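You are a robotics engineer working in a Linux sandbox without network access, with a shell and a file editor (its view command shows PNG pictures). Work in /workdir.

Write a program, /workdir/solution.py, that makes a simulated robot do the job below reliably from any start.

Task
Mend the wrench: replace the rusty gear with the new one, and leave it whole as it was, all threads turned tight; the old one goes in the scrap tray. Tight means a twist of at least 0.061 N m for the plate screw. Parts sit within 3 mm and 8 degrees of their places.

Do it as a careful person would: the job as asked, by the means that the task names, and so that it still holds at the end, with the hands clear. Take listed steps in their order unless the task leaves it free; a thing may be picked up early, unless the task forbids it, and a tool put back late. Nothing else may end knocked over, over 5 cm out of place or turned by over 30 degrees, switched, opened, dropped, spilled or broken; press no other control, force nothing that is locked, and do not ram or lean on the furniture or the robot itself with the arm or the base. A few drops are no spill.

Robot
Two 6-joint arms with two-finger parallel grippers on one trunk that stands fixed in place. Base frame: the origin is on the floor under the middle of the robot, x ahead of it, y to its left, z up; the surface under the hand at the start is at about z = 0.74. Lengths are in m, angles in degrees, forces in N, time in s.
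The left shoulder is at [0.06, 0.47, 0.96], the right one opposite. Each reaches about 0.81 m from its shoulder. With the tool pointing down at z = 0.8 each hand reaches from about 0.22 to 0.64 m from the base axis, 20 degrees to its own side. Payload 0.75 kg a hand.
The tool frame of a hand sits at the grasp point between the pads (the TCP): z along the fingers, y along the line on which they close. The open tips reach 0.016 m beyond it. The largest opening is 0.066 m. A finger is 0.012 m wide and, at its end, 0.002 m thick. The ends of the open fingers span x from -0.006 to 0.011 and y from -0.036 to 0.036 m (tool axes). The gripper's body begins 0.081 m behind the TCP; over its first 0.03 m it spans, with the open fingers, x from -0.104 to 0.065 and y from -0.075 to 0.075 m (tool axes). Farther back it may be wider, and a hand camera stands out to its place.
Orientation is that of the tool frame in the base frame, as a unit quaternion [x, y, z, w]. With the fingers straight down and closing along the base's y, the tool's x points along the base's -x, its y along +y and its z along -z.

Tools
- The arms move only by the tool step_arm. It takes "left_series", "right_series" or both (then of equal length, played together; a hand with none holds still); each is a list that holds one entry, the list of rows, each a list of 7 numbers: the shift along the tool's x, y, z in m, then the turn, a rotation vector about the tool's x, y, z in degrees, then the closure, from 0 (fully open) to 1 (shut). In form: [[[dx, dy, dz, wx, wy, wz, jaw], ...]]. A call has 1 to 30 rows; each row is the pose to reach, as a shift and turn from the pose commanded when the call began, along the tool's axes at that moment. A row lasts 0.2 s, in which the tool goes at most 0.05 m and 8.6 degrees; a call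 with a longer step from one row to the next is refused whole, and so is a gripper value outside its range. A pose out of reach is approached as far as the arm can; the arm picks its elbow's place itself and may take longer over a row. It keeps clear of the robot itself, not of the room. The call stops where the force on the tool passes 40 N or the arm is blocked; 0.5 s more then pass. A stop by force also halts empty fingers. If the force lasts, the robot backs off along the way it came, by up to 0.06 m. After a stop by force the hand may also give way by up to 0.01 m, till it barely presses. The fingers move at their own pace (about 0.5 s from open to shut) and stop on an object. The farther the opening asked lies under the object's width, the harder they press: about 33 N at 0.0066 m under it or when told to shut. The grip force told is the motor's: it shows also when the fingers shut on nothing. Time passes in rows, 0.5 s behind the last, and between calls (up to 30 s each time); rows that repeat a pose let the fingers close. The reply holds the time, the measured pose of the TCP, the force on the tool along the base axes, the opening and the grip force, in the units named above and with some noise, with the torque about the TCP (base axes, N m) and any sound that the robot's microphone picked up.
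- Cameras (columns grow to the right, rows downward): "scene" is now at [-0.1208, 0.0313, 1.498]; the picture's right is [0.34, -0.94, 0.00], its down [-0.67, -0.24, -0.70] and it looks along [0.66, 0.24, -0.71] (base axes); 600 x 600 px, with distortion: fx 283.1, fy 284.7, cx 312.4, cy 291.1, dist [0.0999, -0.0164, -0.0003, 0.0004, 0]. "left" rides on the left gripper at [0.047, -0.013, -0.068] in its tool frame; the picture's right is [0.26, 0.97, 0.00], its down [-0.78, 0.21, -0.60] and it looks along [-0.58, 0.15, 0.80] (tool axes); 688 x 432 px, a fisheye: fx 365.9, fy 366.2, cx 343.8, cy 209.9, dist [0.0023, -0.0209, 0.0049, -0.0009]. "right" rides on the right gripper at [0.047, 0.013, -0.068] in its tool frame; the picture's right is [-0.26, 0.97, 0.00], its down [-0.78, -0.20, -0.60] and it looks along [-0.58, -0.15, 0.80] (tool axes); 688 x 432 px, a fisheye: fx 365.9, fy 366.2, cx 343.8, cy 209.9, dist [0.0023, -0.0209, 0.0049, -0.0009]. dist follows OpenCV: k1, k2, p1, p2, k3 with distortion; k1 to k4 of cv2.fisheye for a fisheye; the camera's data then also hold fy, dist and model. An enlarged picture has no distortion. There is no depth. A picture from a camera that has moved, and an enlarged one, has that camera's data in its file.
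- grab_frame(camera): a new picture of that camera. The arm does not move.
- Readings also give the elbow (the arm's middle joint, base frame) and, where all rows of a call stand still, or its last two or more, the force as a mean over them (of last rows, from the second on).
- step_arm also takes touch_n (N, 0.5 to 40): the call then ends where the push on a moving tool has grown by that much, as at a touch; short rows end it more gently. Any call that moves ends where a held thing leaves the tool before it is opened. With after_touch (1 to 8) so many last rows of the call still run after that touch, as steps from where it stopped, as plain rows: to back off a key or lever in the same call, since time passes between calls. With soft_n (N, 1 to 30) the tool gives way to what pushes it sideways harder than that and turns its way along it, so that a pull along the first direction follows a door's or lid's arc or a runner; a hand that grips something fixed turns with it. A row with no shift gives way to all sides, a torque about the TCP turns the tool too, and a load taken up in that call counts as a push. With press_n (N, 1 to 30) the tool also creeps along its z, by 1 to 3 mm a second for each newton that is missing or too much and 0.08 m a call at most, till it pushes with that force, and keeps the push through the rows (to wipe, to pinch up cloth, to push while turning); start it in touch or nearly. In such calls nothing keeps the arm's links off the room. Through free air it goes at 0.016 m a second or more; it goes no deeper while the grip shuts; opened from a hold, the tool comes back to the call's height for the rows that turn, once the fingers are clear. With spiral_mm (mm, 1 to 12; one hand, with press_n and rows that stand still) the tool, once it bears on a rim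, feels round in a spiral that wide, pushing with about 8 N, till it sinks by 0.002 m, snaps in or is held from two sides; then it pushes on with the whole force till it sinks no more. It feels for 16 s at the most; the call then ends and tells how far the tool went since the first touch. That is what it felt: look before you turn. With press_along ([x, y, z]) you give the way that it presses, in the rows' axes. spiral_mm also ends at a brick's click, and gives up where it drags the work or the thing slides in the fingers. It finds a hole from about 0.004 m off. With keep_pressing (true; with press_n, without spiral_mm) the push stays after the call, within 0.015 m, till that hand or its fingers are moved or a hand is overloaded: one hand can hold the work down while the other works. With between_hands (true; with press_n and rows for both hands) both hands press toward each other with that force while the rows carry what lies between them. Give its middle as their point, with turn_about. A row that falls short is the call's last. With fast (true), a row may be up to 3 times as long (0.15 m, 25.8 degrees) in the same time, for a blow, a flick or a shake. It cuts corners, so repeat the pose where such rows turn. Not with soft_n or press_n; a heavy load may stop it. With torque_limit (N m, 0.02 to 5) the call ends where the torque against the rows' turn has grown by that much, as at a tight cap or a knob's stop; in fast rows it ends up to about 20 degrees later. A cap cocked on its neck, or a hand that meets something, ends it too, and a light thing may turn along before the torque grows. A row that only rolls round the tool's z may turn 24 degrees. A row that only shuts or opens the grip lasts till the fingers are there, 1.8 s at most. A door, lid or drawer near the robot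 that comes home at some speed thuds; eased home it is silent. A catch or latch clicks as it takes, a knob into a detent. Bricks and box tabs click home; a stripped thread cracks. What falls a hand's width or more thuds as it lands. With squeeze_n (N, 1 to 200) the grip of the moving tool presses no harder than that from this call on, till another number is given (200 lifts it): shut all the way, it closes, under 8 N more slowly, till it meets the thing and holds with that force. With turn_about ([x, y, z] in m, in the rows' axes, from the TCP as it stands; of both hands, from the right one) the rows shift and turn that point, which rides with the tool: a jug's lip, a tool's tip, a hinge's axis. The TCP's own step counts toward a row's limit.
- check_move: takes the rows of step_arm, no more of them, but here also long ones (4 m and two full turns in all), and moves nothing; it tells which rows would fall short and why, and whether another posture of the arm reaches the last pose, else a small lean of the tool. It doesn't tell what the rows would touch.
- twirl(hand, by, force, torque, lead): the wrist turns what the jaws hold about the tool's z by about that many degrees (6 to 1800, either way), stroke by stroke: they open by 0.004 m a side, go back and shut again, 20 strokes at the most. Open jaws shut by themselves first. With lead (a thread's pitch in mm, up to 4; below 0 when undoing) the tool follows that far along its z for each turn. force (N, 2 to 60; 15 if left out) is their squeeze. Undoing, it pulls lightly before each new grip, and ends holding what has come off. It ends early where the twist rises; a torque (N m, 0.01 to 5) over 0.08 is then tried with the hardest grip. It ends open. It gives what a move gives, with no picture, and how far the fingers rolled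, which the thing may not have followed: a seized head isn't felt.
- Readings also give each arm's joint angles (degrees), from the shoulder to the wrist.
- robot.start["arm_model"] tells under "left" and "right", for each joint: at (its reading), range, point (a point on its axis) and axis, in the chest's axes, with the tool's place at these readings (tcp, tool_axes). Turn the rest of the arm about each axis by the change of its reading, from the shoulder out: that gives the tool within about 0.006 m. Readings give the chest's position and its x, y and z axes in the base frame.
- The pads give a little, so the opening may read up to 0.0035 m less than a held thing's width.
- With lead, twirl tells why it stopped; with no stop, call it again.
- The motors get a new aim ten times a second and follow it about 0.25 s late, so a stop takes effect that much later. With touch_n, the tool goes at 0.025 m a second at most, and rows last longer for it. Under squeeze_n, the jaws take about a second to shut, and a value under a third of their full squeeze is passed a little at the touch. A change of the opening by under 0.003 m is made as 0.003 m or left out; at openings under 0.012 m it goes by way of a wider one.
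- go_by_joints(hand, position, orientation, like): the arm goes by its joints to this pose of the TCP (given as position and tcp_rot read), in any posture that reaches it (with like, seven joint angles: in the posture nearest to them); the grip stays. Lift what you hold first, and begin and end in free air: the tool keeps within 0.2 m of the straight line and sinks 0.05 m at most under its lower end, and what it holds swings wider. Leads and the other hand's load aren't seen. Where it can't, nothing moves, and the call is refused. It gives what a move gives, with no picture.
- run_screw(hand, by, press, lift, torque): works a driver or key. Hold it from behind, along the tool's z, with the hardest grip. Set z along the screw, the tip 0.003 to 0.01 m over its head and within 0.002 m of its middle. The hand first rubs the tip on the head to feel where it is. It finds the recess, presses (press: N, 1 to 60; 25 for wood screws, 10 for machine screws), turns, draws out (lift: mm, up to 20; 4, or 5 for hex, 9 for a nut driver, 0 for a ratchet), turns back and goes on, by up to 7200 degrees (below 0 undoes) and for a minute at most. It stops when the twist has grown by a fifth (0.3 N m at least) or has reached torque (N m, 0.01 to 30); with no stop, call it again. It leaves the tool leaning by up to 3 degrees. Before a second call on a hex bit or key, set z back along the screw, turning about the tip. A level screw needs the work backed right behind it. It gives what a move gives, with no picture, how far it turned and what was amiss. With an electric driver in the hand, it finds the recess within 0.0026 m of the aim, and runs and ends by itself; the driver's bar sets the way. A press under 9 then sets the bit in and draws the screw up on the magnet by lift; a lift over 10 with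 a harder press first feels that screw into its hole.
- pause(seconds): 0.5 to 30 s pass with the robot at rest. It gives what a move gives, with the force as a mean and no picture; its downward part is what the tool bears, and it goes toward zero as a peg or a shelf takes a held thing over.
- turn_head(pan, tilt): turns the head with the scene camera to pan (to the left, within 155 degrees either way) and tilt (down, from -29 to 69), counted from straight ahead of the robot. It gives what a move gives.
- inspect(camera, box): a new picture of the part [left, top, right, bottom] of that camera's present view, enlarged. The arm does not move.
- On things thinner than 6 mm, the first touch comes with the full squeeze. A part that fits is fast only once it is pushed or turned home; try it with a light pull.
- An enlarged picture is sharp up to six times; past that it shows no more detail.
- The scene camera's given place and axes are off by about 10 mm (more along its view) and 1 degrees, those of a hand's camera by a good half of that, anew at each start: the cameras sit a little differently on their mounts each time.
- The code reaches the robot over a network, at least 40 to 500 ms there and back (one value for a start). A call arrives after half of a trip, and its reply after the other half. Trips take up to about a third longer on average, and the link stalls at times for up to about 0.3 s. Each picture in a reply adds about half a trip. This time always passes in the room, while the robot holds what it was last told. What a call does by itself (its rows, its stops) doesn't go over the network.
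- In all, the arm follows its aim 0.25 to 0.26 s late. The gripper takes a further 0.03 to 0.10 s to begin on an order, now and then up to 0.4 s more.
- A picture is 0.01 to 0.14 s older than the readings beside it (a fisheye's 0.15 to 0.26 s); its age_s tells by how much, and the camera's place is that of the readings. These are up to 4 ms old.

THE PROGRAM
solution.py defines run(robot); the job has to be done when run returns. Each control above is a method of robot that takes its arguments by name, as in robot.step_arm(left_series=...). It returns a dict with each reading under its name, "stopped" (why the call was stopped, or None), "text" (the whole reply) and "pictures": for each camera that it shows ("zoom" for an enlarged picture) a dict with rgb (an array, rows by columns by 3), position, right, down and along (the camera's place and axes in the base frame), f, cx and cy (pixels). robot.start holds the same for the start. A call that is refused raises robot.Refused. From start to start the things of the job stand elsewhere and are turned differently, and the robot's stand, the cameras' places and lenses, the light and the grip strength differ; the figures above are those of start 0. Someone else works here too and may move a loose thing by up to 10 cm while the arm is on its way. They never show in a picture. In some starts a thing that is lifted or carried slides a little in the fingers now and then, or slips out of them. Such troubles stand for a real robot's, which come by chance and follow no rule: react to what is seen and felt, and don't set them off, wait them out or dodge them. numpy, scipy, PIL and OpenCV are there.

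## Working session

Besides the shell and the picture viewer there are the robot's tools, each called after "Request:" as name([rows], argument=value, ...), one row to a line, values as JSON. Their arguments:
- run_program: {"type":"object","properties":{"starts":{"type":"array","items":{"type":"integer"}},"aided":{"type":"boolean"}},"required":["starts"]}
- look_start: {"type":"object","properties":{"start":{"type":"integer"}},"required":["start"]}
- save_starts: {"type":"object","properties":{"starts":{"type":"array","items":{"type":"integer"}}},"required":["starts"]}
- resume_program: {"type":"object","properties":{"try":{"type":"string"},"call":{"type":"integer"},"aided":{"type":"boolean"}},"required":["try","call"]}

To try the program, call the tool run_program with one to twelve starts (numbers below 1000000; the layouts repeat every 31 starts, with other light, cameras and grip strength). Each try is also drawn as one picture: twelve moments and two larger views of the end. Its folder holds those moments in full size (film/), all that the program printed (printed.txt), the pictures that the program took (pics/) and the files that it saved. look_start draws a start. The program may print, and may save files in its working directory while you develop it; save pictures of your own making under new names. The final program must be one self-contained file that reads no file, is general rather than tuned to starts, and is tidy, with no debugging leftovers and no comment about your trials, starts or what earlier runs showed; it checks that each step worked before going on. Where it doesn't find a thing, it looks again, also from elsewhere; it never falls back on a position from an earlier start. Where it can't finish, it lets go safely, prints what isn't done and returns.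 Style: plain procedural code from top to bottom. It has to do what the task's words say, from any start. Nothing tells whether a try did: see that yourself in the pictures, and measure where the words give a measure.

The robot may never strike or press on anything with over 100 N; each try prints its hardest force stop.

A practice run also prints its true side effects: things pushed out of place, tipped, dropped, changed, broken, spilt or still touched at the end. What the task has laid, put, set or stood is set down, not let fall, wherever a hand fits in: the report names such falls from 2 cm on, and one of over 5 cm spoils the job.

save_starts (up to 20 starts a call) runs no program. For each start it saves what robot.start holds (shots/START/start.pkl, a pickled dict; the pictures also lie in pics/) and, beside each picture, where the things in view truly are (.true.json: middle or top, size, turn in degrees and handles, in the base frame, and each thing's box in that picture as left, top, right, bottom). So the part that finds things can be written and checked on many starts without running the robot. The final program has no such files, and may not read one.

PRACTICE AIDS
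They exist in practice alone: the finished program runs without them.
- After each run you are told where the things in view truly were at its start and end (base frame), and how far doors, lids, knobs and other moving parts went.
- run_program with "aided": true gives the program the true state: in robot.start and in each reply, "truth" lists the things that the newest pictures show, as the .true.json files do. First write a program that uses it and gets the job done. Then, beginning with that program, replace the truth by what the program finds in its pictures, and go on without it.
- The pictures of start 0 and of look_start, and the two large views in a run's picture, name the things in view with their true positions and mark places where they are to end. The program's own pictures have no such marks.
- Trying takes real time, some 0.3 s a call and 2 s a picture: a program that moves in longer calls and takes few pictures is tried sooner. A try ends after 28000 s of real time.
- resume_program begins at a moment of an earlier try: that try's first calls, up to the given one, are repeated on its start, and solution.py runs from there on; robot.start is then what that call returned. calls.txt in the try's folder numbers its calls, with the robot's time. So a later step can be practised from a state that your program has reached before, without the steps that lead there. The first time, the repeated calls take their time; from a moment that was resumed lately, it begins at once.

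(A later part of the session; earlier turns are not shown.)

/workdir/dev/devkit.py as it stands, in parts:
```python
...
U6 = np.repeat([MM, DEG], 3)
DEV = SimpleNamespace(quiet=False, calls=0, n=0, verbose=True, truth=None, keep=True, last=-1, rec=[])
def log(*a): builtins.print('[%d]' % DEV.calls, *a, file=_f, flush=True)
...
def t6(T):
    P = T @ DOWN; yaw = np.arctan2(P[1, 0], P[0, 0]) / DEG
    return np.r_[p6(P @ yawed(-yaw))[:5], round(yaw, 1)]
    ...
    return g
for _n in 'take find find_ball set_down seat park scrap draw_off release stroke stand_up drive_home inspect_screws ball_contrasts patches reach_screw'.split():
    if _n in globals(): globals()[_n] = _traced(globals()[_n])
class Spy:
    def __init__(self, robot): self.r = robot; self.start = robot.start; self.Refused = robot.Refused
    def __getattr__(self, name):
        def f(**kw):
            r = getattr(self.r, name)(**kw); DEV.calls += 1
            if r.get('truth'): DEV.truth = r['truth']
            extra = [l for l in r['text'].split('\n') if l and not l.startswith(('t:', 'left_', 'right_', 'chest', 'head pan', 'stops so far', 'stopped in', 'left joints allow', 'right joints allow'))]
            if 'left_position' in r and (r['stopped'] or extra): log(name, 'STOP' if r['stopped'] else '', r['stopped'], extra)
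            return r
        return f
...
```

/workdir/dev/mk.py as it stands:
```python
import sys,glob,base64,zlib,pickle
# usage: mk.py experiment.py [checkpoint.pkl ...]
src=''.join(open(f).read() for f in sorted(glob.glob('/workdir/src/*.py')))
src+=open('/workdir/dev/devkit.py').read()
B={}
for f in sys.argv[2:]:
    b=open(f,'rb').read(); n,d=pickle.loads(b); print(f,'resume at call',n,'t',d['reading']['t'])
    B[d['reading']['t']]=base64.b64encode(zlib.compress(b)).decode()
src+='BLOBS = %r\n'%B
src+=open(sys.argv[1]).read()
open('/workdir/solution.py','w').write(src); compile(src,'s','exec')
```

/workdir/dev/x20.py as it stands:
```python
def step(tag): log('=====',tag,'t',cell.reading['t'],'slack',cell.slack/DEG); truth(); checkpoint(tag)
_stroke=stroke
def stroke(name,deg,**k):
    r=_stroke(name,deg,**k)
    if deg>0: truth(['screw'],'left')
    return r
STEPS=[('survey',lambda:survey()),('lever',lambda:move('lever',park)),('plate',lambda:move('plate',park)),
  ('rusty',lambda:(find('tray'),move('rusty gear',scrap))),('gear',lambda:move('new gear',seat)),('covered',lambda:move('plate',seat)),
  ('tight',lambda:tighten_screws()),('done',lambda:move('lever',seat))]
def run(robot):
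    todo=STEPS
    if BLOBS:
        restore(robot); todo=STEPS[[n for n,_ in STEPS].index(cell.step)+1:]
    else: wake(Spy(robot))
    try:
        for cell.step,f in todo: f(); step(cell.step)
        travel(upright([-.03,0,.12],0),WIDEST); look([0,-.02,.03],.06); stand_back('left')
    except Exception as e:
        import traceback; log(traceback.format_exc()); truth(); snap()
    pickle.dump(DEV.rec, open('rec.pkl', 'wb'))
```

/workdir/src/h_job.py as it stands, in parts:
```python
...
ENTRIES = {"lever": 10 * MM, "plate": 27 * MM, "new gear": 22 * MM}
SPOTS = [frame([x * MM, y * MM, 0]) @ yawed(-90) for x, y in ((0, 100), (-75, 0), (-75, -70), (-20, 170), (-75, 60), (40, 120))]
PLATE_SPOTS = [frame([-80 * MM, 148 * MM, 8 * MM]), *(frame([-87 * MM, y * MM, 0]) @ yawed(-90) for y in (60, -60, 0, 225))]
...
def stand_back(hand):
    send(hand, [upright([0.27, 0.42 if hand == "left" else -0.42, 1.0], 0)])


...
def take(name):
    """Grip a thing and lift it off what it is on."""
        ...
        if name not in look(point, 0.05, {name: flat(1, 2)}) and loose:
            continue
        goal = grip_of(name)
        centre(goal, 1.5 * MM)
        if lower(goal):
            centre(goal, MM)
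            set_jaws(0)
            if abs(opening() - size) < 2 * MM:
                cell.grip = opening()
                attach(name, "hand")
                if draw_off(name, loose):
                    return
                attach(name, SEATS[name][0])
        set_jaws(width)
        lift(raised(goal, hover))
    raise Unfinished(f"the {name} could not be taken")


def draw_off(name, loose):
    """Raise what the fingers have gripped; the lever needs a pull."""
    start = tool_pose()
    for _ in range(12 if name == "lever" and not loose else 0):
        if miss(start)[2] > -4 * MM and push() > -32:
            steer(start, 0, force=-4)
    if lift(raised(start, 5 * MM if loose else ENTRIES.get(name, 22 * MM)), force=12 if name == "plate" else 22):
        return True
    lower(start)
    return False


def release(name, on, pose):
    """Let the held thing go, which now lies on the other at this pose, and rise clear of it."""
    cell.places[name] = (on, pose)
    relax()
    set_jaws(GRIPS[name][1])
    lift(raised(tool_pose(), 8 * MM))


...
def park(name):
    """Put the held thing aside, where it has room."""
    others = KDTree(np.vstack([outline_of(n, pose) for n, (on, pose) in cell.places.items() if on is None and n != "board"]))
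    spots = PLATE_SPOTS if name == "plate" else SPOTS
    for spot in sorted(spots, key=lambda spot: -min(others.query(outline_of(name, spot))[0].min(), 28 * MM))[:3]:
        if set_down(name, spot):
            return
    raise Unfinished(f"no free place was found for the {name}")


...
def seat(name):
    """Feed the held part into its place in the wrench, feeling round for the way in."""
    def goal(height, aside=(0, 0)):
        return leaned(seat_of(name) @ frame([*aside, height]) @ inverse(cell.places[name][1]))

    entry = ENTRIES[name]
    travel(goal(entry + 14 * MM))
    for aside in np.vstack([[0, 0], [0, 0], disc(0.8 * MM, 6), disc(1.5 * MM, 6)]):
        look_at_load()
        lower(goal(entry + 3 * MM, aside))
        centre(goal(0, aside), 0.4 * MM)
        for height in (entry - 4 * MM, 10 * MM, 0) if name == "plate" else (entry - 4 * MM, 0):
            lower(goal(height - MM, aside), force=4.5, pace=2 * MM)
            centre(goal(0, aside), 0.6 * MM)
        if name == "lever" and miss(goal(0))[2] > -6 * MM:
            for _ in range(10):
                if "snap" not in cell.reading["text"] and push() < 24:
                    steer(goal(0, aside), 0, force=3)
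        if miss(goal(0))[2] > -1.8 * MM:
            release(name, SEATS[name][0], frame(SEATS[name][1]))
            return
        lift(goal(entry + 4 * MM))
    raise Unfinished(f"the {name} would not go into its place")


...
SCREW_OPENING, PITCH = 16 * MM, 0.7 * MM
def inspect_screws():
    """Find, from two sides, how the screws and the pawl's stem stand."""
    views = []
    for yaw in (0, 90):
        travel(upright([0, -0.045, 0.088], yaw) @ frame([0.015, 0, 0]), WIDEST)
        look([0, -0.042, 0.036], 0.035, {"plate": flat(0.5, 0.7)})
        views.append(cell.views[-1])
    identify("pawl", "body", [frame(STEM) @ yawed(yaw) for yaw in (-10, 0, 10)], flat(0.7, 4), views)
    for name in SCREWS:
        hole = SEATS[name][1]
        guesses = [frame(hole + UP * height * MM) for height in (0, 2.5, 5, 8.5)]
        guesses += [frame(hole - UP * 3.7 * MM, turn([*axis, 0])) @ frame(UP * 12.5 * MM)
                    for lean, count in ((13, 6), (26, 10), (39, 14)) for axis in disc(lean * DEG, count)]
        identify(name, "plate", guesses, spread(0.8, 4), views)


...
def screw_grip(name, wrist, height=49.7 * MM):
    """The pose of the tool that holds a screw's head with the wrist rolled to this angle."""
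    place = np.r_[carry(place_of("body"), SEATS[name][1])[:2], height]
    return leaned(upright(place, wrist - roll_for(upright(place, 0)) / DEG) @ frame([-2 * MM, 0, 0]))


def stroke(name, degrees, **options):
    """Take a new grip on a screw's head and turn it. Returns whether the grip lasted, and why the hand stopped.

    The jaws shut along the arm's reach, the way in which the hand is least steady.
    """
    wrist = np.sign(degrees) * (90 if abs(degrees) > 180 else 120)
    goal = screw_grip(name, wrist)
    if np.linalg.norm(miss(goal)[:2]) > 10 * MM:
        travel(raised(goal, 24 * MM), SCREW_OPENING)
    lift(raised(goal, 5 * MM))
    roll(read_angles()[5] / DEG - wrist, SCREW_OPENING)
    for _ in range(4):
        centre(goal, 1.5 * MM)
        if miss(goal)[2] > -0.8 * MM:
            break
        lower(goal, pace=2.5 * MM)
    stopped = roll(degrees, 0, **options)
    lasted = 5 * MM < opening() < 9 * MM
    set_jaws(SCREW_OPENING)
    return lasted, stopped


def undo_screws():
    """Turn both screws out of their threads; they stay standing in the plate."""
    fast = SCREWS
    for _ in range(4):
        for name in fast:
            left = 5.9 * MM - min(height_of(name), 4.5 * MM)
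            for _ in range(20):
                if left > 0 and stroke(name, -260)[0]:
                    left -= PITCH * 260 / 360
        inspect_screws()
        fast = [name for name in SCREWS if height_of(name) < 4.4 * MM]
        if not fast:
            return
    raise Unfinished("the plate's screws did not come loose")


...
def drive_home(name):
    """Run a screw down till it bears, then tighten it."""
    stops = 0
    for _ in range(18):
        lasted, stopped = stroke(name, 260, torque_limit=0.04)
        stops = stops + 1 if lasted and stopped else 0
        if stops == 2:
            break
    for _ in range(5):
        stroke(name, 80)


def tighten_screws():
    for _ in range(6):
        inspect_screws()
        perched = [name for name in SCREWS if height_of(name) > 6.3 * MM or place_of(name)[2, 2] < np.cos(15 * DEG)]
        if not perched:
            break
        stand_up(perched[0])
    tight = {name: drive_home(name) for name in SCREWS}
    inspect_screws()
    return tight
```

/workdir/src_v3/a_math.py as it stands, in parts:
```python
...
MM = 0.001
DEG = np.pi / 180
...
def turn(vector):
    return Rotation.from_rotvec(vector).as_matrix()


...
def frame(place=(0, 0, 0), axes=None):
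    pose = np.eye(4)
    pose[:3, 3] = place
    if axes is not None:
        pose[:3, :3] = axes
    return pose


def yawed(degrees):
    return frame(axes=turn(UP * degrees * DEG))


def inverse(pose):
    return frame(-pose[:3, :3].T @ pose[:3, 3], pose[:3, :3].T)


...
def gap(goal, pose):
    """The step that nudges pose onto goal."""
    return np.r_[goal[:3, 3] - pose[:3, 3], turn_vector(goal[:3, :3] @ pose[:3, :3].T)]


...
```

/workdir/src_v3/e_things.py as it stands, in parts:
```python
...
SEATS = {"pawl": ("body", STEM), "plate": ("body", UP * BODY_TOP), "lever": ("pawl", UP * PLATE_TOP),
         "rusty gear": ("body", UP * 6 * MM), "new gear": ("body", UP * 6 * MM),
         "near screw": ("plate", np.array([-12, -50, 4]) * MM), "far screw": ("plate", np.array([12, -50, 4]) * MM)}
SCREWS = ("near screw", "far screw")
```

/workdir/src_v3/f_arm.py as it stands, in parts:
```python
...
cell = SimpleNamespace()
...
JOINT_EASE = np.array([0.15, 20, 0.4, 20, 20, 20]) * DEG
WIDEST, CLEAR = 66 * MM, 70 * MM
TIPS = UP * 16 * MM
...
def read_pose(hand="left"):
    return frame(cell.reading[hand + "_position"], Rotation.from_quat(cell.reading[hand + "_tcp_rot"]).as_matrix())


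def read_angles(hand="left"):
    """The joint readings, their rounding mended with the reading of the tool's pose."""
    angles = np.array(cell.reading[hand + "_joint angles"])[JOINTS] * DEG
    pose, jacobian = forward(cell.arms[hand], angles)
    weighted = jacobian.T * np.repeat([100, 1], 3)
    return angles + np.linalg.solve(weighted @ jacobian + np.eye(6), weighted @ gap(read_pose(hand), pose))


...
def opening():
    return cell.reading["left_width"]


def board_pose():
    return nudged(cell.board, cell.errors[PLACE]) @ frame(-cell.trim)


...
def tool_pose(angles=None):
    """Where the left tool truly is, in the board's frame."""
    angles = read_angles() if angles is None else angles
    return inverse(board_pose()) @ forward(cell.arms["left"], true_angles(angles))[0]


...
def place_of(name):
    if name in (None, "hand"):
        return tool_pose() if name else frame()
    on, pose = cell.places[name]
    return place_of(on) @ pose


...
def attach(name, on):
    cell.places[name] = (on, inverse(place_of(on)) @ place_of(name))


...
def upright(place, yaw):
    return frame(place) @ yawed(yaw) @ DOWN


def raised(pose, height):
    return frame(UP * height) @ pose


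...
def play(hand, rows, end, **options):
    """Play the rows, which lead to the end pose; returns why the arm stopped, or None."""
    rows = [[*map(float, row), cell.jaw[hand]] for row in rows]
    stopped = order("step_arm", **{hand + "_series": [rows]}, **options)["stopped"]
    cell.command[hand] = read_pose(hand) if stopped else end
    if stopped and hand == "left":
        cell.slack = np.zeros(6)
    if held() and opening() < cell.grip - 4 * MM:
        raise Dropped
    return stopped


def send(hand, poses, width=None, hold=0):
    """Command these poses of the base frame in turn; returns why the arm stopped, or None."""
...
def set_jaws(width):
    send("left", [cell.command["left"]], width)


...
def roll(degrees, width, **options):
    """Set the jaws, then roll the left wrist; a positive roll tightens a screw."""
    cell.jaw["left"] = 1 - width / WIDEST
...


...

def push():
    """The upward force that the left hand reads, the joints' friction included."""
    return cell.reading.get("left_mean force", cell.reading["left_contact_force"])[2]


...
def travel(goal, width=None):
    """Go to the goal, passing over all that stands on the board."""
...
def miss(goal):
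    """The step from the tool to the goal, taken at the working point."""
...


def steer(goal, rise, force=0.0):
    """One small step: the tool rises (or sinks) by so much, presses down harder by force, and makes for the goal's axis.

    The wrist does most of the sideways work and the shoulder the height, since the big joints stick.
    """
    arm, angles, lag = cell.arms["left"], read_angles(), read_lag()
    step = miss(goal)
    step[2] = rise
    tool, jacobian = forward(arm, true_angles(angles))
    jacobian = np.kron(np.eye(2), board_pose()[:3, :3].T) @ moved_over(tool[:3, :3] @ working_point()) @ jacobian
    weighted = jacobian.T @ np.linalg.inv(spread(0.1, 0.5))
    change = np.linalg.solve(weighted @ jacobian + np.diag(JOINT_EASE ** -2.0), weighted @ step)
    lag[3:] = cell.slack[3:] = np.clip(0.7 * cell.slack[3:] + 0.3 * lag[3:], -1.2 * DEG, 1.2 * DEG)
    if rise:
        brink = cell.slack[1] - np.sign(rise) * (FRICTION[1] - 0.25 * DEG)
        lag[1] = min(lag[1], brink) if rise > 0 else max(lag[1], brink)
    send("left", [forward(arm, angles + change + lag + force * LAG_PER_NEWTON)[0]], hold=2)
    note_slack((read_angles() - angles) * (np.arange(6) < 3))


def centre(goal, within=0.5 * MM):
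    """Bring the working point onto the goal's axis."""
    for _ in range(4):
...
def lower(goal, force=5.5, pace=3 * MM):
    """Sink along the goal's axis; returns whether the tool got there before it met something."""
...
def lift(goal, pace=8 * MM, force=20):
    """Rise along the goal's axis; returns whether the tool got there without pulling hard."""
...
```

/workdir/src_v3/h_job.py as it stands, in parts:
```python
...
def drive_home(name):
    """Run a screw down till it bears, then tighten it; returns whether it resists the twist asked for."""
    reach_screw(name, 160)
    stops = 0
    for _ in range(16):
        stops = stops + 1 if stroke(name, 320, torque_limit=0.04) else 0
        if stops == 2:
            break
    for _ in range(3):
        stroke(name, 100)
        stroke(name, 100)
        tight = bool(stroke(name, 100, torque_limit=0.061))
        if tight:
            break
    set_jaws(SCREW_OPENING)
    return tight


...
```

```bash
cd /workdir && cp -r src src_v4 && python3 - <<'E'
import re
def sub(f,a,b):
    s=open(f).read(); assert s.count(a)==1,(f,a,s.count(a)); open(f,'w').write(s.replace(a,b))
F='src/f_arm.py'; H='src/h_job.py'
sub(F,'''    cell.command[hand] = read_pose(hand) if stopped else end
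    if stopped and hand == "left":
        cell.slack = np.zeros(6)
''','''    cell.command[hand] = end
    if stopped or "out of reach" in cell.reading["text"] or np.linalg.norm(gap(end, read_pose(hand))[3:]) > 15 * DEG:
        cell.command[hand] = read_pose(hand)
        cell.slack *= hand != "left"
''')
sub(F,'''def push():
    """The upward force that the left hand reads, the joints' friction included."""
    return cell.reading.get("left_mean force", cell.reading["left_contact_force"])[2]
''','''def push(hand="left"):
    """The upward force that a hand reads, the joints' friction included."""
    return cell.reading.get(hand + "_mean force", cell.reading[hand + "_contact_force"])[2]
''')
sub(F,'''    step = miss(goal)
    step[2] = rise
''','''    step = np.clip(miss(goal), -STRIDE, STRIDE)
    step[2] = rise
''')
sub(F,'''WIDEST, CLEAR''','''STRIDE = np.repeat([8 * MM, 2 * DEG], 3)
WIDEST, CLEAR''')
sub(H,'''                attach(name, SEATS[name][0])
''','''                cell.places[name] = was
''')
sub(H,'''                cell.grip = opening()
                attach(name, "hand")
''','''                cell.grip, was = opening(), cell.places[name]
                attach(name, "hand")
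''')
s=open(H).read()
a=s.index('def draw_off'); b=s.index('def release')
s=s[:a]+'''def pull_off():
    """Pull ever harder till the gripped part pops off, while the right hand holds the wrench down by its handle."""
    start = tool_pose()
    bearing = place_of("body") @ frame([0, -135 * MM, 25 * MM], turn([30 * DEG, 0, 0])) @ upright([0, 0, 0], -90) @ frame(-TIPS)
    bearing = frame((read_pose() - board_pose() @ start)[:3, 3]) @ board_pose() @ bearing
    try:
        send("right", [raised(bearing, 90 * MM), raised(bearing, 20 * MM)], 16 * MM, hold=1)
        for depth in np.arange(-12, 60, 6) * MM:
            if push("right") < 22:
                send("right", [raised(bearing, -depth)], hold=2)
        for _ in range(16):
            if "pop" not in cell.reading["text"] and miss(start)[2] > -6 * MM and not cell.reading["stopped"]:
                steer(start, 0, force=-3.5)
    finally:
        send("right", [raised(bearing, 20 * MM), raised(bearing, 90 * MM)])
        stand_back("right")


def draw_off(name, loose):
    """Raise what the fingers have gripped; returns whether it came away."""
    start = tool_pose()
    if name == "lever" and not loose:
        pull_off()
    if lift(raised(start, 5 * MM if loose else ENTRIES.get(name, 22 * MM)), force=22 if name.endswith("gear") else 13):
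        return True
    lower(start)
    return False


'''+s[b:]
a=s.index('def stroke'); b=s.index('def undo_screws')
s=s[:a]+'''def stroke(name, degrees, **options):
    """Take a new grip on a screw's head and turn it. Returns whether the grip lasted, and why the hand stopped.

    The jaws shut along the arm's reach, the way in which the hand is least steady.
    """
    wrist = np.sign(degrees) * (90 if abs(degrees) > 180 else 120)
    goal = screw_grip(name, wrist)
    if np.linalg.norm(miss(goal)[:2]) > 10 * MM or miss(goal)[2] < -15 * MM:
        travel(raised(goal, 24 * MM), SCREW_OPENING)
    else:
        lift(raised(screw_grip(name, read_angles()[5] / DEG), 5 * MM))
        roll(read_angles()[5] / DEG - wrist, SCREW_OPENING)
    for _ in range(3):
        centre(goal, 1.5 * MM)
        if miss(goal)[2] > -0.8 * MM or push() > 9:
            break
        lower(goal, pace=2.5 * MM)
    if miss(goal)[2] < -2 * MM:
        return False, None
    stopped = roll(degrees, 0, **options)
    lasted = 5 * MM < opening() < 9 * MM
    set_jaws(SCREW_OPENING)
    return lasted, stopped


'''+s[b:]
s=s.replace('stroke(name, -260)','stroke(name, -255)').replace('PITCH * 260','PITCH * 255').replace('stroke(name, 260,','stroke(name, 255,')
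s=s.replace('''    tight = {name: drive_home(name) for name in SCREWS}
    inspect_screws()
    return tight
''','''    for name in SCREWS:
        drive_home(name)
    inspect_screws()
''')
s=s.replace('''            for _ in range(10):
                if "snap" not in cell.reading["text"] and push() < 24:''','''            for _ in range(16):
                if "snap" not in cell.reading["text"] and push() < 33:''')
s=s.replace('''    spots = PLATE_SPOTS if name == "plate" else SPOTS
''','''    yaw = np.arctan2(*place_of(name)[1::-1, 0]) / DEG if name.endswith("gear") else -90
    spots = PLATE_SPOTS if name == "plate" else [spot @ yawed(yaw) for spot in SPOTS]
''').replace('SPOTS = [frame([x * MM, y * MM, 0]) @ yawed(-90) for x, y','SPOTS = [frame([x * MM, y * MM, 0]) for x, y')
s=s.replace('''    entry = ENTRIES[name]
    travel(''','''    if cell.places[name][1][2, 2] > -np.cos(4 * DEG):
        park(name)
        take(name)
    entry = ENTRIES[name]
    travel(''')
open(H,'w').write(s)
D='dev/devkit.py'
sub(D,'''            r = getattr(self.r, name)(**kw); DEV.calls += 1
''','''            if name == 'step_arm' and (DEV.calls > DEV.limit or DEV.stops > 3): raise Abort('guard')
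            r = getattr(self.r, name)(**kw); DEV.calls += 1
            if 'force on the tool passed' in str(r.get('stopped')): DEV.stops += 1
            if 'right_series' in kw: log('right', t6(inverse(board_pose()) @ frame(r['right_position'], Rotation.from_quat(r['right_tcp_rot']).as_matrix())) if hasattr(cell, 'board') else '', r.get('right_mean force', r['right_contact_force']), r['right_joint angles'])
''')
sub(D,'class Spy:','class Abort(Exception): pass\nclass Spy:')
sub(D,'DEV = SimpleNamespace(quiet=False,','DEV = SimpleNamespace(limit=1500, stops=0, quiet=False,')
sub(D,"'take find","'pull_off undo_screws take find")
E
cat > dev/x23.py <<'E'
exec_steps=['survey','lever']
E
sed 's/^def run(robot):/STEPS=STEPS[:2]\ndef run(robot):/' dev/x20.py > dev/x23.py
python3 dev/mk.py dev/x23.py runs/028_start1/cp_survey.pkl
```

```text
runs/028_start1/cp_survey.pkl resume at call 22 t 27.9
```

Request:
resume_program(try="028_start1", call=22, aided=true)

```text
start 1: the program ran to its end; ended at 102 s after 55 calls; force stops 0; side effects: none; picture: runs/029_start1/film.png
truly, at the start (base frame, m): gear middle [0.458, 0.058, 0.779], turned 154.0 degrees; ratchet cover plate middle [0.365, 0.07, 0.786], turned -90.0 degrees; plate screw middle [0.353, 0.038, 0.78], turned -90.0 degrees; plate screw middle [0.377, 0.038, 0.78], turned -90.0 degrees; red reversing lever middle [0.365, 0.05, 0.791], turned -90.0 degrees; rusty gear middle [0.365, 0.088, 0.785], turned -90.0 degrees; scrap tray top [0.44, 0.303, 0.756], turned -90.0 degrees; wrench body middle [0.365, -0.031, 0.766], turned -90.0 degrees; blue work board middle [0.4, 0.018, 0.767], turned -90.0 degrees; scrap tray middle [0.44, 0.303, 0.766], turned -90.0 degrees; yellow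 t-handle hex key middle [0.42, -0.277, 0.811], turned -90.0 degrees; wrench leaflet middle [0.74, 0.138, 0.873], turned -96.0 degrees
truly, at the end (base frame, m): ratchet pawl middle [0.366, 0.059, 0.776], turned -90.0 degrees; gear middle [0.458, 0.058, 0.779], turned 154.0 degrees; ratchet cover plate middle [0.366, 0.07, 0.786], turned -90.0 degrees; plate screw middle [0.354, 0.038, 0.78], turned -90.0 degrees; plate screw middle [0.378, 0.038, 0.78], turned -90.0 degrees; red reversing lever middle [0.356, 0.188, 0.758], turned 180.0 degrees; rusty gear middle [0.366, 0.088, 0.785], turned -90.0 degrees; scrap tray top [0.44, 0.303, 0.756], turned -90.0 degrees; yellow t-handle hex key middle [0.42, -0.277, 0.811], turned -90.0 degrees; scrap tray middle [0.44, 0.303, 0.766], turned -90.0 degrees
```

```bash
cd /workdir; cut -c1-210 runs/029_start1/log.txt | sed -n 8,75p
```

```text
[28] steer miss [ 0.7  0.3 -5.3] t 34.9 tool [ -0.87 -27.55  55.82   0.08   0.13  89.8 ] lag [-0.17  0.17  0.64  0.11 -0.23 -0.27] F [0.59, -1.75, 3.12] T [0.03, 0.13, 0.11] w 0.0243 0.1
[29] steer miss [-1.1 -1.  -1.4] t 36.2 tool [  0.87 -26.34  51.88   0.37  -0.2   89.6 ] lag [-0.13  0.06  0.65  0.56 -0.22 -0.18] F [-1.0, -0.3, 2.31] T [0.06, 0.08, 0.0] w 0.0243 0.1
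[30] steer miss [-1.1 -0.7 -0.5] t 37.5 tool [  0.91 -26.59  50.98   0.34  -0.17  89.6 ] lag [-0.12  0.06  0.76  0.72 -0.4  -0.21] F [-0.58, 0.78, 2.74] T [0.04, 0.09, -0.01] w 0.0243 0.1
[31] steer miss [ 0.2 -1.5  0.7] t 38.8 tool [ -0.28 -25.88  49.8    0.56   0.19  89.6 ] lag [-0.12 -0.11  0.82  0.67 -0.61 -0.15] F [-1.02, 1.5, 2.4] T [-0.05, -0.1, -0.1] w 0.0243 0.1
[32] steer miss [ 0.4 -1.2  0.8] t 40.1 tool [ -0.48 -26.2   49.65   0.48   0.24  89.6 ] lag [-0.12 -0.17  0.9   0.63 -0.78 -0.09] F [-1.98, 2.44, 2.34] T [0.11, -0.02, -0.09] w 0.0243 0.0
[33] steer miss [ 0.4 -1.2  0.8] t 41.4 tool [ -0.48 -26.2   49.65   0.48   0.24  89.6 ] lag [-0.12 -0.21  0.98  0.66 -0.91 -0.05] F [-2.14, 2.1, 2.52] T [0.11, 0.0, -0.1] w 0.0243 0.0
[34] steer miss [ 0.4 -1.2  0.8] t 42.7 tool [ -0.48 -26.2   49.65   0.48   0.24  89.6 ] lag [-0.12 -0.25  1.06  0.7  -1.03 -0.  ] F [-2.41, 2.08, 2.26] T [0.1, 0.03, -0.08] w 0.0243 0.0
[35] set_jaws t 43.8 tool [  0.33 -27.25  49.75   0.17  -0.01  89.8 ] lag [-0.12 -0.23  1.03  0.72 -0.63 -0.23] F [0.79, -1.24, 3.44] T [0.06, 0.16, -0.08] w 0.0128 30.7
[35] >> draw_off lever False 
[35] >> pull_off 
[36] right [   4.3  -144.14   66.07   30.91   -0.57  -90.4 ] [1.2, 1.0, 3.8] [45.6, 32.1, 0.0, 98.2, 40.6, 32.9, 104.5]
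[37] right [   4.6  -143.94   58.87   30.91   -0.57  -90.4 ] [1.37, 1.04, 3.34] [45.6, 33.0, 0.0, 98.2, 41.6, 32.1, 103.3]
[38] right [   4.6  -143.94   52.67   30.99   -0.65  -90.4 ] [1.27, 0.36, 3.05] [45.6, 33.8, 0.0, 98.3, 42.5, 31.5, 102.2]
[39] right [   4.7  -143.65   46.47   30.91   -0.57  -90.4 ] [1.35, 0.91, 3.24] [45.6, 34.6, 0.0, 98.3, 43.4, 31.0, 101.2]
[40] right [   3.8  -143.64   39.07   30.83   -0.5   -90.4 ] [0.44, -0.64, 3.47] [45.7, 35.5, 0.0, 98.3, 44.2, 30.4, 100.3]
[41] right [   4.31 -142.85   37.47   31.09   -0.6   -90.5 ] [-1.63, -3.34, 7.43] [45.7, 35.8, 0.0, 98.3, 45.2, 30.0, 99.3]
[42] right [   4.61 -141.55   37.17   31.6    -0.7   -90.2 ] [-5.62, -9.09, 15.42] [45.7, 36.0, 0.0, 98.3, 46.2, 29.8, 98.2]
[43] right [   5.02 -139.55   37.47   32.09   -0.82  -90.1 ] [-8.71, -12.96, 22.28] [45.7, 36.1, 0.0, 98.2, 47.4, 29.6, 97.0]
[44] steer miss [-0.3 -0.2  0.2] t 58.0 tool [  0.58 -27.1   49.58   0.18  -0.13  89.9 ] lag [-0.13 -0.56  0.69  0.77 -0.55 -0.26] F [4.19, -5.27, 3.49] T [0.2, 0.1, -0.12] w 0.0128 31.1
[45] steer miss [-0.3 -0.2  0.1] t 59.4 tool [  0.59 -27.1   49.68   0.17  -0.12  89.9 ] lag [-0.12 -0.89  0.41  0.78 -0.56 -0.31] F [0.41, -0.27, -1.04] T [0.14, 0.18, -0.09] w 0.0128 30.7
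[46] steer miss [-0.3 -0.1  0.1] t 60.7 tool [  0.61 -27.08  49.67   0.1   -0.04  89.9 ] lag [-0.08 -1.23  0.13  0.69 -0.54 -0.25] F [1.79, -2.86, -2.38] T [0.16, 0.03, 0.02] w 0.0128 30.4
[47] steer miss [-0.3 -0.1 -0.5] t 62.0 tool [  0.63 -27.1   50.27   0.15  -0.    89.9 ] lag [-0.07 -1.55 -0.05  0.77 -0.7  -0.32] F [-2.53, 3.56, -4.99] T [-0.09, 0.01, 0.05] w 0.0128 30.6
[48] steer miss [-0.4 -0.  -0.6] t 63.4 tool [  0.7  -27.19  50.36   0.14   0.05  89.9 ] lag [-0.03 -1.93 -0.24  0.73 -0.66 -0.32] F [-2.02, 2.56, -10.35] T [0.26, 0.16, 0.07] w 0.0128 30.9
[49] steer miss [-0.4 -0.1 -0.6] t 64.7 tool [  0.71 -27.1   50.35   0.15   0.05  89.9 ] lag [-0.01 -2.28 -0.49  0.77 -0.61 -0.37] F [-3.04, 3.63, -12.34] T [-0.01, -0.03, 0.01] w 0.0128 31.0
[50] steer miss [-0.3 -0.2 -0.6] t 66.0 tool [  0.7  -27.09  50.37   0.18   0.07  89.9 ] lag [ 0.02 -2.66 -0.7   0.79 -0.66 -0.4 ] F [-2.54, 4.09, -14.98] T [-0.08, 0.06, 0.04] w 0.0128 31.2
[51] step_arm  None ['heard: pop']
[51] steer miss [-1.2  1.1 -6.5] t 67.3 tool [  1.54 -28.24  56.22  -0.08   0.02  90.  ] lag [ 0.08 -2.57 -0.55  0.68 -1.25 -0.39] F [-3.44, 3.95, -10.02] T [0.11, 0.23, -0.01] w 0.0128 31.1
[52] right [  -2.51 -148.01  119.28   29.66    0.57  -90.7 ] [-0.5, 0.8, -4.8] [45.8, 25.7, 0.0, 96.7, 32.9, 40.7, 113.9]
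[53] right [ -95.37 -506.21  247.54    1.25   -0.     -0.6 ] [3.7, 1.5, 2.1] [13.2, -26.0, 0.0, 127.1, 1.3, 78.7, 13.2]
[54] steer miss [ -4.5   6.2 -13.5] t 73.0 tool [  4.41 -32.94  73.16  -1.59  -1.22  89.9 ] lag [-0.01 -1.32 -0.35  0.7  -0.03 -0.36] F [-0.11, -0.22, -4.56] T [-0.01, -0.11, -0.01] w 0.0128 31.4
[54] << draw_off True
[54] >> park lever 
[54] >> set_down lever  
[55] glide miss [-2.6  3.9 -4.8] t 74.3 tool [  6.88 -36.58  92.38  -2.47  -1.77  89.9 ] lag [ 0.   -1.5   0.09  0.61 -0.18 -0.36] F [4.3, -4.4, -4.4] T [0.05, 0.07, 0.0] w 0.0128 30.9
[56] glide miss [-3.6  2.4 -3.6] t 77.8 tool [ 5.33 97.39 91.04 -0.97 -0.96 -0.1 ] lag [-0.27 -1.16  0.81  0.32 -0.33 -0.42] F [5.1, -5.6, -4.2] T [-0.02, -0.09, 0.08] w 0.0128 31.1
[57] glide miss [-1.9 -0.   1.5] t 79.3 tool [ 3.84 99.61 51.27 -0.26 -0.38  0.5 ] lag [ 0.21  0.17  0.78  0.39 -0.17 -0.04] F [0.7, -0.2, 3.3] T [0.08, 0.03, -0.12] w 0.0128 31.3
[59] fit 0.1s cam [-0.24 -0.35 -0.21 -0.02  0.06 -0.04] board 80%/147 body 90%/40 plate 98%/59 lever 74%/132 rusty gear 70%/15
[59]      body on None [ 0.79 -0.32  0.    0.    0.   -0.01] sd [0.21 0.16 0.   0.   0.   0.25]
[59]      lever on hand [ -1.59   0.39 -18.34   0.95  -0.83 -89.89] sd [0.41 0.12 0.47 0.37 1.44 0.41]
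[60] steer miss [  1.    0.1 -17.2] t 81.2 tool [ 0.8  99.51 39.48 -0.    0.6   0.5 ] lag [ 0.12  0.36  0.57  0.62  0.03 -0.74] F [1.14, -0.55, 3.15] T [0.1, 0.03, 0.01] w 0.0128 30.9
[61] steer miss [ 1.2  0.  -7.2] t 82.5 tool [ 0.65 99.56 29.5   0.15  0.78  0.3 ] lag [ 0.04  0.23  0.44  0.57  0.1  -0.74] F [-0.73, 0.53, 2.56] T [0.1, 0.05, 0.05] w 0.0128 31.0
[62] steer miss [ 1.5 -0.4 -3.4] t 83.9 tool [ 0.34 99.92 25.71  0.26  0.89  0.2 ] lag [-0.03  0.28  0.3   0.56 -0.14 -0.76] F [-2.14, 1.43, 2.76] T [0.09, 0.02, 0.03] w 0.0128 31.4
[63] steer miss [ 2.5 -1.2  1. ] t 85.2 tool [ -0.56 100.69  21.35   0.49   1.19   0.1 ] lag [-0.1   0.14  0.19  0.5  -0.4  -0.73] F [-4.77, 3.69, 2.8] T [0.09, 0.04, 0.01] w 0.0128 31.2
[64] steer miss [ 1.9 -0.7 -3.2] t 86.4 tool [ -0.03 100.15  21.55   0.39   1.05  -0.1 ] lag [-0.19  0.2   0.12  0.51 -0.57 -0.62] F [-5.57, 3.62, 2.81] T [0.09, 0.04, 0.06] w 0.0128 31.3
[65] steer miss [ 0.9  0.2 -3. ] t 87.8 tool [ 1.   99.29 21.27  0.3   0.91 -0.3 ] lag [-0.27  0.1   0.22  0.5  -0.52 -0.5 ] F [-6.32, 4.5, 2.53] T [0.01, -0.08, 0.05] w 0.0128 31.6
[66] steer miss [ 0.7  0.3 -3.5] t 89.1 tool [ 1.18 99.18 18.78  0.29  0.92 -0.3 ] lag [-0.34  0.15  0.26  0.46 -0.54 -0.39] F [-5.1, 3.79, 2.84] T [0.05, 0.02, 0.04] w 0.0128 31.2
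[67] steer miss [-0.2 -0.6 -2.3] t 90.4 tool [  2.09 100.12  17.65   0.23   0.94  -0.3 ] lag [-0.21  0.27  0.24  0.38 -0.57 -0.14] F [-5.64, 3.8, 3.44] T [0.08, 0.04, -0.02] w 0.0128 31.2
[68] steer miss [-0.4 -0.4 -2. ] t 91.7 tool [ 2.26 99.93 17.34  0.17  0.88 -0.3 ] lag [-0.24  0.51  0.23  0.75 -0.65 -0.47] F [-5.95, 4.6, 7.22] T [0.12, 0.17, -0.03] w 0.0128 30.9
[68] >> release lever   
[69] relax t 92.5 tool [ 2.58 99.5  17.55  0.06  0.85 -0.2 ] lag [-0.07 -0.7   0.24  0.39 -0.43 -0.42] F [-0.2, 0.3, -2.3] T [0.14, 0.01, -0.01] w 0.0128 30.7
[70] set_jaws t 93.7 tool [ 2.68 99.08 17.55 -0.08  0.83 -0.2 ] lag [-0.06 -0.7   0.23  0.25 -0.31 -0.32] F [-0.99, 0.08, -2.19] T [0.11, 0.04, 0.02] w 0.0238 0.0
[71] steer miss [-1.5  1.8 -2. ] t 95.0 tool [ 4.07 97.46 27.6  -0.6   0.38 -0.2 ] lag [-0.06 -1.05  0.23  0.3  -0.04 -0.29] F [2.95, -2.79, -5.26] T [-0.02, -0.08, 0.01] w 0.0238 0.1
[71] << set_down True
[71] ===== lever t 95.0 slack [-0.08 -0.43  0.18  0.41 -0.41 -0.38]
[72]    truth ratchet pawl (1 -29 6) y0 t0; gear (93 -30 0) y-116 t0; plate (1 -18 28) y0 t0; plate screw (-11 -50 20) y0 t0; plate screw (13 -50 20) y0 t0; lever (-9 100 0) y-90 t0; rusty gear (1 0 6) y0 t0; s
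[72] CHECKPOINT lever
[73] glide miss [-1.   1.4 -2.1] t 97.0 tool [ 5.06 96.12 88.12 -0.74  0.28 -0.4 ] lag [-0.07 -1.25 -0.04  0.22 -0.32  0.11] F [0.0, 0.9, -5.5] T [-0.08, -0.02, -0.1] w 0.0238 0.1
[74] glide miss [-1.9 -0.3  1.7] t 99.0 tool [-28.2    0.34 118.32   0.01  -0.3   -0.3 ] lag [ 0.38  0.31 -0.48  0.43  0.21  0.31] F [-5.8, 7.7, 0.2] T [-0.08, 0.01, -0.06] w 0.0659 0.1
[76] fit 0.1s cam [-0.1   0.02  0.01  0.04  0.04  0.03] board 94%/312 body 97%/147 pawl 80%/89 plate 92%/245 rusty gear 79%/77 near screw 85%/103 far screw 84%/52
[76]      body on None [ 0.6  -0.07  0.    0.    0.    0.  ] sd [0.09 0.1  0.   0.   0.   0.1 ]
```

View /workdir/runs/029_start1/film.png

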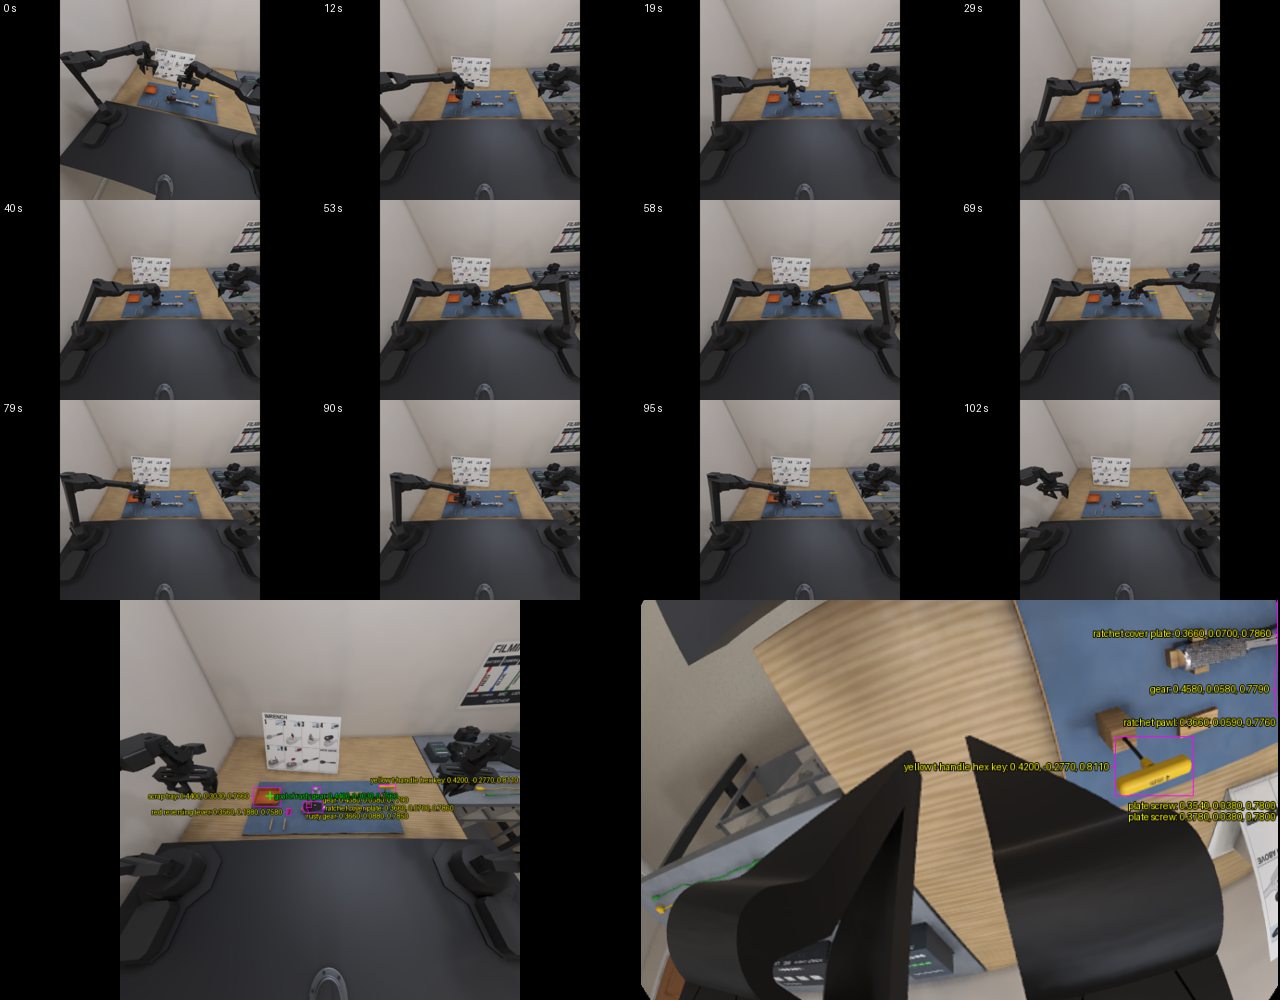

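```bash
cd /workdir && python3 dev/mk.py dev/x20.py
```

```text
(no output)
```

Request:
run_program(starts=[0,1,2,3,4,5], aided=true)

```text
start 0: the program ran to its end; ended at 1807 s after 1100 calls; force stops 2, the hardest at 40 N; side effects: mend body is still touched; picture: runs/030_start0/film.png
truly, at the start (base frame, m): gear middle [0.333, 0.223, 0.779], turned 147.0 degrees; ratchet cover plate middle [0.415, 0.07, 0.786], turned -90.0 degrees; plate screw middle [0.403, 0.038, 0.78], turned -90.0 degrees; plate screw middle [0.427, 0.038, 0.78], turned -90.0 degrees; red reversing lever middle [0.415, 0.05, 0.791], turned -90.0 degrees; rusty gear middle [0.415, 0.088, 0.785], turned -90.0 degrees; scrap tray top [0.49, 0.303, 0.756], turned -90.0 degrees; wrench body middle [0.415, -0.031, 0.766], turned -90.0 degrees; yellow t-handle hex key middle [0.47, -0.277, 0.811], turned -90.0 degrees; blue work board middle [0.45, 0.018, 0.767], turned -90.0 degrees; scrap tray middle [0.49, 0.303, 0.766], turned -90.0 degrees
truly, at the end (base frame, m): ratchet pawl middle [0.382, 0.026, 0.776], turned -91.0 degrees; gear middle [0.305, 0.192, 0.779], turned 145.0 degrees; ratchet cover plate middle [0.382, 0.037, 0.786], turned -90.0 degrees; plate screw middle [0.37, 0.005, 0.78], turned -89.0 degrees; plate screw middle [0.394, 0.005, 0.78], turned -89.0 degrees; red reversing lever middle [0.397, 0.185, 0.758], turned -178.0 degrees; rusty gear middle [0.382, 0.056, 0.785], turned -85.0 degrees; scrap tray top [0.463, 0.268, 0.756], turned -91.0 degrees; wrench body middle [0.381, -0.064, 0.766], turned -91.0 degrees; blue work board middle [0.417, -0.016, 0.767], turned -91.0 degrees; yellow t-handle hex key middle [0.429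, -0.311, 0.812], turned -91.0 degrees; scrap tray middle [0.463, 0.268, 0.766], turned -91.0 degrees; wrench leaflet middle [0.773, 0.076, 0.873], turned -82.0 degrees

start 1: the program ran to its end; ended at 1430 s after 909 calls; force stops 0; side effects: none; picture: runs/030_start1/film.png
truly, at the start (base frame, m): gear middle [0.458, 0.058, 0.779], turned 154.0 degrees; ratchet cover plate middle [0.365, 0.07, 0.786], turned -90.0 degrees; plate screw middle [0.353, 0.038, 0.78], turned -90.0 degrees; plate screw middle [0.377, 0.038, 0.78], turned -90.0 degrees; red reversing lever middle [0.365, 0.05, 0.791], turned -90.0 degrees; rusty gear middle [0.365, 0.088, 0.785], turned -90.0 degrees; scrap tray top [0.44, 0.303, 0.756], turned -90.0 degrees; wrench body middle [0.365, -0.031, 0.766], turned -90.0 degrees; blue work board middle [0.4, 0.018, 0.767], turned -90.0 degrees; scrap tray middle [0.44, 0.303, 0.766], turned -90.0 degrees; yellow t-handle hex key middle [0.42, -0.277, 0.811], turned -90.0 degrees; wrench leaflet middle [0.74, 0.138, 0.873], turned -96.0 degrees
truly, at the end (base frame, m): gear middle [0.365, 0.088, 0.785], turned -90.0 degrees; ratchet cover plate middle [0.365, 0.07, 0.786], turned -90.0 degrees; plate screw middle [0.353, 0.039, 0.78], turned 20.0 degrees; plate screw middle [0.377, 0.039, 0.78], turned 28.0 degrees; red reversing lever middle [0.365, 0.05, 0.791], turned -90.0 degrees; rusty gear middle [0.441, 0.303, 0.783], turned 0.0 degrees; scrap tray top [0.44, 0.303, 0.756], turned -90.0 degrees; yellow t-handle hex key middle [0.42, -0.277, 0.811], turned -90.0 degrees; scrap tray middle [0.44, 0.303, 0.766], turned -90.0 degrees

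start 2: the program ran to its end; ended at 997 s after 597 calls; force stops 0; side effects: none; picture: runs/030_start2/film.png
truly, at the start (base frame, m): gear middle [0.368, 0.084, 0.779], turned 55.0 degrees; ratchet cover plate middle [0.465, 0.07, 0.786], turned -90.0 degrees; red reversing lever middle [0.465, 0.05, 0.791], turned -90.0 degrees; rusty gear middle [0.465, 0.088, 0.785], turned -90.0 degrees; scrap tray top [0.54, 0.303, 0.756], turned -90.0 degrees; wrench body middle [0.465, -0.031, 0.766], turned -90.0 degrees; blue work board middle [0.5, 0.018, 0.767], turned -90.0 degrees; yellow t-handle hex key middle [0.52, -0.277, 0.811], turned -90.0 degrees; scrap tray middle [0.54, 0.303, 0.766], turned -90.0 degrees
truly, at the end (base frame, m): ratchet pawl middle [0.464, 0.06, 0.776], turned -91.0 degrees; gear middle [0.368, 0.085, 0.779], turned 55.0 degrees; ratchet cover plate middle [0.385, 0.218, 0.766], turned -90.0 degrees; plate screw middle [0.374, 0.186, 0.76], turned -89.0 degrees; plate screw middle [0.398, 0.186, 0.76], turned -165.0 degrees; red reversing lever middle [0.453, 0.189, 0.758], turned -180.0 degrees; rusty gear middle [0.464, 0.089, 0.785], turned 180.0 degrees; scrap tray top [0.54, 0.304, 0.756], turned -90.0 degrees; scrap tray middle [0.54, 0.304, 0.766], turned -90.0 degrees; blue work board middle [0.5, 0.019, 0.767], turned -90.0 degrees; wrench body middle [0.464, -0.03, 0.766], turned -90.0 degrees; yellow t-handle hex key middle [0.52, -0.276, 0.811], turned -90.0 degrees; wrench leaflet middle [0.808, 0.097, 0.873], turned -79.0 degrees

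start 3: the program ran to its end; ended at 887 s after 509 calls; force stops 0; side effects: none; picture: runs/030_start3/film.png
truly, at the start (base frame, m): gear middle [0.324, 0.042, 0.779], turned 132.0 degrees; ratchet cover plate middle [0.415, 0.07, 0.786], turned -90.0 degrees; plate screw middle [0.403, 0.038, 0.78], turned -90.0 degrees; plate screw middle [0.427, 0.038, 0.78], turned -90.0 degrees; red reversing lever middle [0.415, 0.05, 0.791], turned -90.0 degrees; rusty gear middle [0.415, 0.088, 0.785], turned -90.0 degrees; scrap tray top [0.49, 0.303, 0.756], turned -90.0 degrees; wrench body middle [0.415, -0.031, 0.766], turned -90.0 degrees; blue work board middle [0.45, 0.018, 0.767], turned -90.0 degrees; yellow t-handle hex key middle [0.47, -0.277, 0.811], turned -90.0 degrees; scrap tray middle [0.49, 0.303, 0.766], turned -90.0 degrees; wrench leaflet middle [0.747, -0.021, 0.873], turned -84.0 degrees
truly, at the end (base frame, m): ratchet pawl middle [0.415, 0.059, 0.776], turned -90.0 degrees; gear middle [0.415, 0.088, 0.785], turned -90.0 degrees; ratchet cover plate middle [0.372, 0.178, 0.766], turned -92.0 degrees; plate screw middle [0.361, 0.147, 0.761], turned 91.0 degrees; plate screw middle [0.382, 0.146, 0.76], turned 144.0 degrees; red reversing lever middle [0.414, 0.191, 0.759], turned 179.0 degrees; rusty gear middle [0.492, 0.301, 0.783], turned 0.0 degrees; scrap tray top [0.49, 0.303, 0.756], turned -90.0 degrees; scrap tray middle [0.49, 0.303, 0.766], turned -90.0 degrees; blue work board middle [0.45, 0.018, 0.767], turned -90.0 degrees; wrench body middle [0.416, -0.031, 0.766], turned -90.0 degrees; yellow t-handle hex key middle [0.47, -0.277, 0.811], turned -90.0 degrees; wrench leaflet middle [0.747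, -0.021, 0.873], turned -84.0 degrees

start 4: the program ran to its end; ended at 644 s after 439 calls; force stops 2, the hardest at 40 N; side effects: mend body is still touched; picture: runs/030_start4/film.png
truly, at the start (base frame, m): gear middle [0.552, 0.105, 0.779], turned -72.0 degrees; ratchet cover plate middle [0.465, 0.07, 0.786], turned -90.0 degrees; red reversing lever middle [0.465, 0.05, 0.791], turned -90.0 degrees; rusty gear middle [0.465, 0.088, 0.785], turned -90.0 degrees; scrap tray top [0.54, 0.303, 0.756], turned -90.0 degrees; wrench body middle [0.465, -0.031, 0.766], turned -90.0 degrees; blue work board middle [0.5, 0.018, 0.767], turned -90.0 degrees; yellow t-handle hex key middle [0.52, -0.277, 0.811], turned -90.0 degrees; scrap tray middle [0.54, 0.303, 0.766], turned -90.0 degrees
truly, at the end (base frame, m): ratchet pawl middle [0.412, -0.012, 0.776], turned -89.0 degrees; gear middle [0.506, 0.037, 0.779], turned -77.0 degrees; ratchet cover plate middle [0.412, -0.001, 0.786], turned -89.0 degrees; plate screw middle [0.401, -0.034, 0.78], turned -88.0 degrees; plate screw middle [0.425, -0.033, 0.78], turned -88.0 degrees; red reversing lever middle [0.381, 0.095, 0.758], turned -179.0 degrees; rusty gear middle [0.412, 0.016, 0.785], turned -89.0 degrees; scrap tray top [0.483, 0.23, 0.756], turned -89.0 degrees; wrench body middle [0.414, -0.102, 0.766], turned -89.0 degrees; blue work board middle [0.448, -0.053, 0.767], turned -89.0 degrees; scrap tray middle [0.483, 0.23, 0.766], turned -89.0 degrees; yellow t-handle hex key middle [0.473, -0.348, 0.811], turned -90.0 degrees; wrench leaflet middle [0.779, 0.105, 0.873], turned -90.0 degrees

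start 5: the program ran to its end; ended at 1454 s after 900 calls; force stops 0; side effects: none; picture: runs/030_start5/film.png
truly, at the start (base frame, m): gear middle [0.388, 0.222, 0.779], turned -143.0 degrees; ratchet cover plate middle [0.415, 0.07, 0.786], turned -90.0 degrees; plate screw middle [0.403, 0.038, 0.78], turned -90.0 degrees; plate screw middle [0.427, 0.038, 0.78], turned -90.0 degrees; red reversing lever middle [0.415, 0.05, 0.791], turned -90.0 degrees; rusty gear middle [0.415, 0.088, 0.785], turned -90.0 degrees; scrap tray top [0.49, 0.303, 0.756], turned -90.0 degrees; wrench body middle [0.415, -0.031, 0.766], turned -90.0 degrees; blue work board middle [0.45, 0.018, 0.767], turned -90.0 degrees; yellow t-handle hex key middle [0.47, -0.277, 0.811], turned -90.0 degrees; scrap tray middle [0.49, 0.303, 0.766], turned -90.0 degrees
truly, at the end (base frame, m): gear middle [0.415, 0.089, 0.785], turned -89.0 degrees; ratchet cover plate middle [0.416, 0.07, 0.786], turned -90.0 degrees; plate screw middle [0.403, 0.039, 0.78], turned 30.0 degrees; plate screw middle [0.427, 0.039, 0.78], turned 26.0 degrees; red reversing lever middle [0.415, 0.05, 0.791], turned -91.0 degrees; rusty gear middle [0.489, 0.303, 0.783], turned 0.0 degrees; scrap tray top [0.49, 0.303, 0.756], turned -90.0 degrees; yellow t-handle hex key middle [0.47, -0.277, 0.811], turned -90.0 degrees; scrap tray middle [0.49, 0.303, 0.766], turned -90.0 degrees
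```

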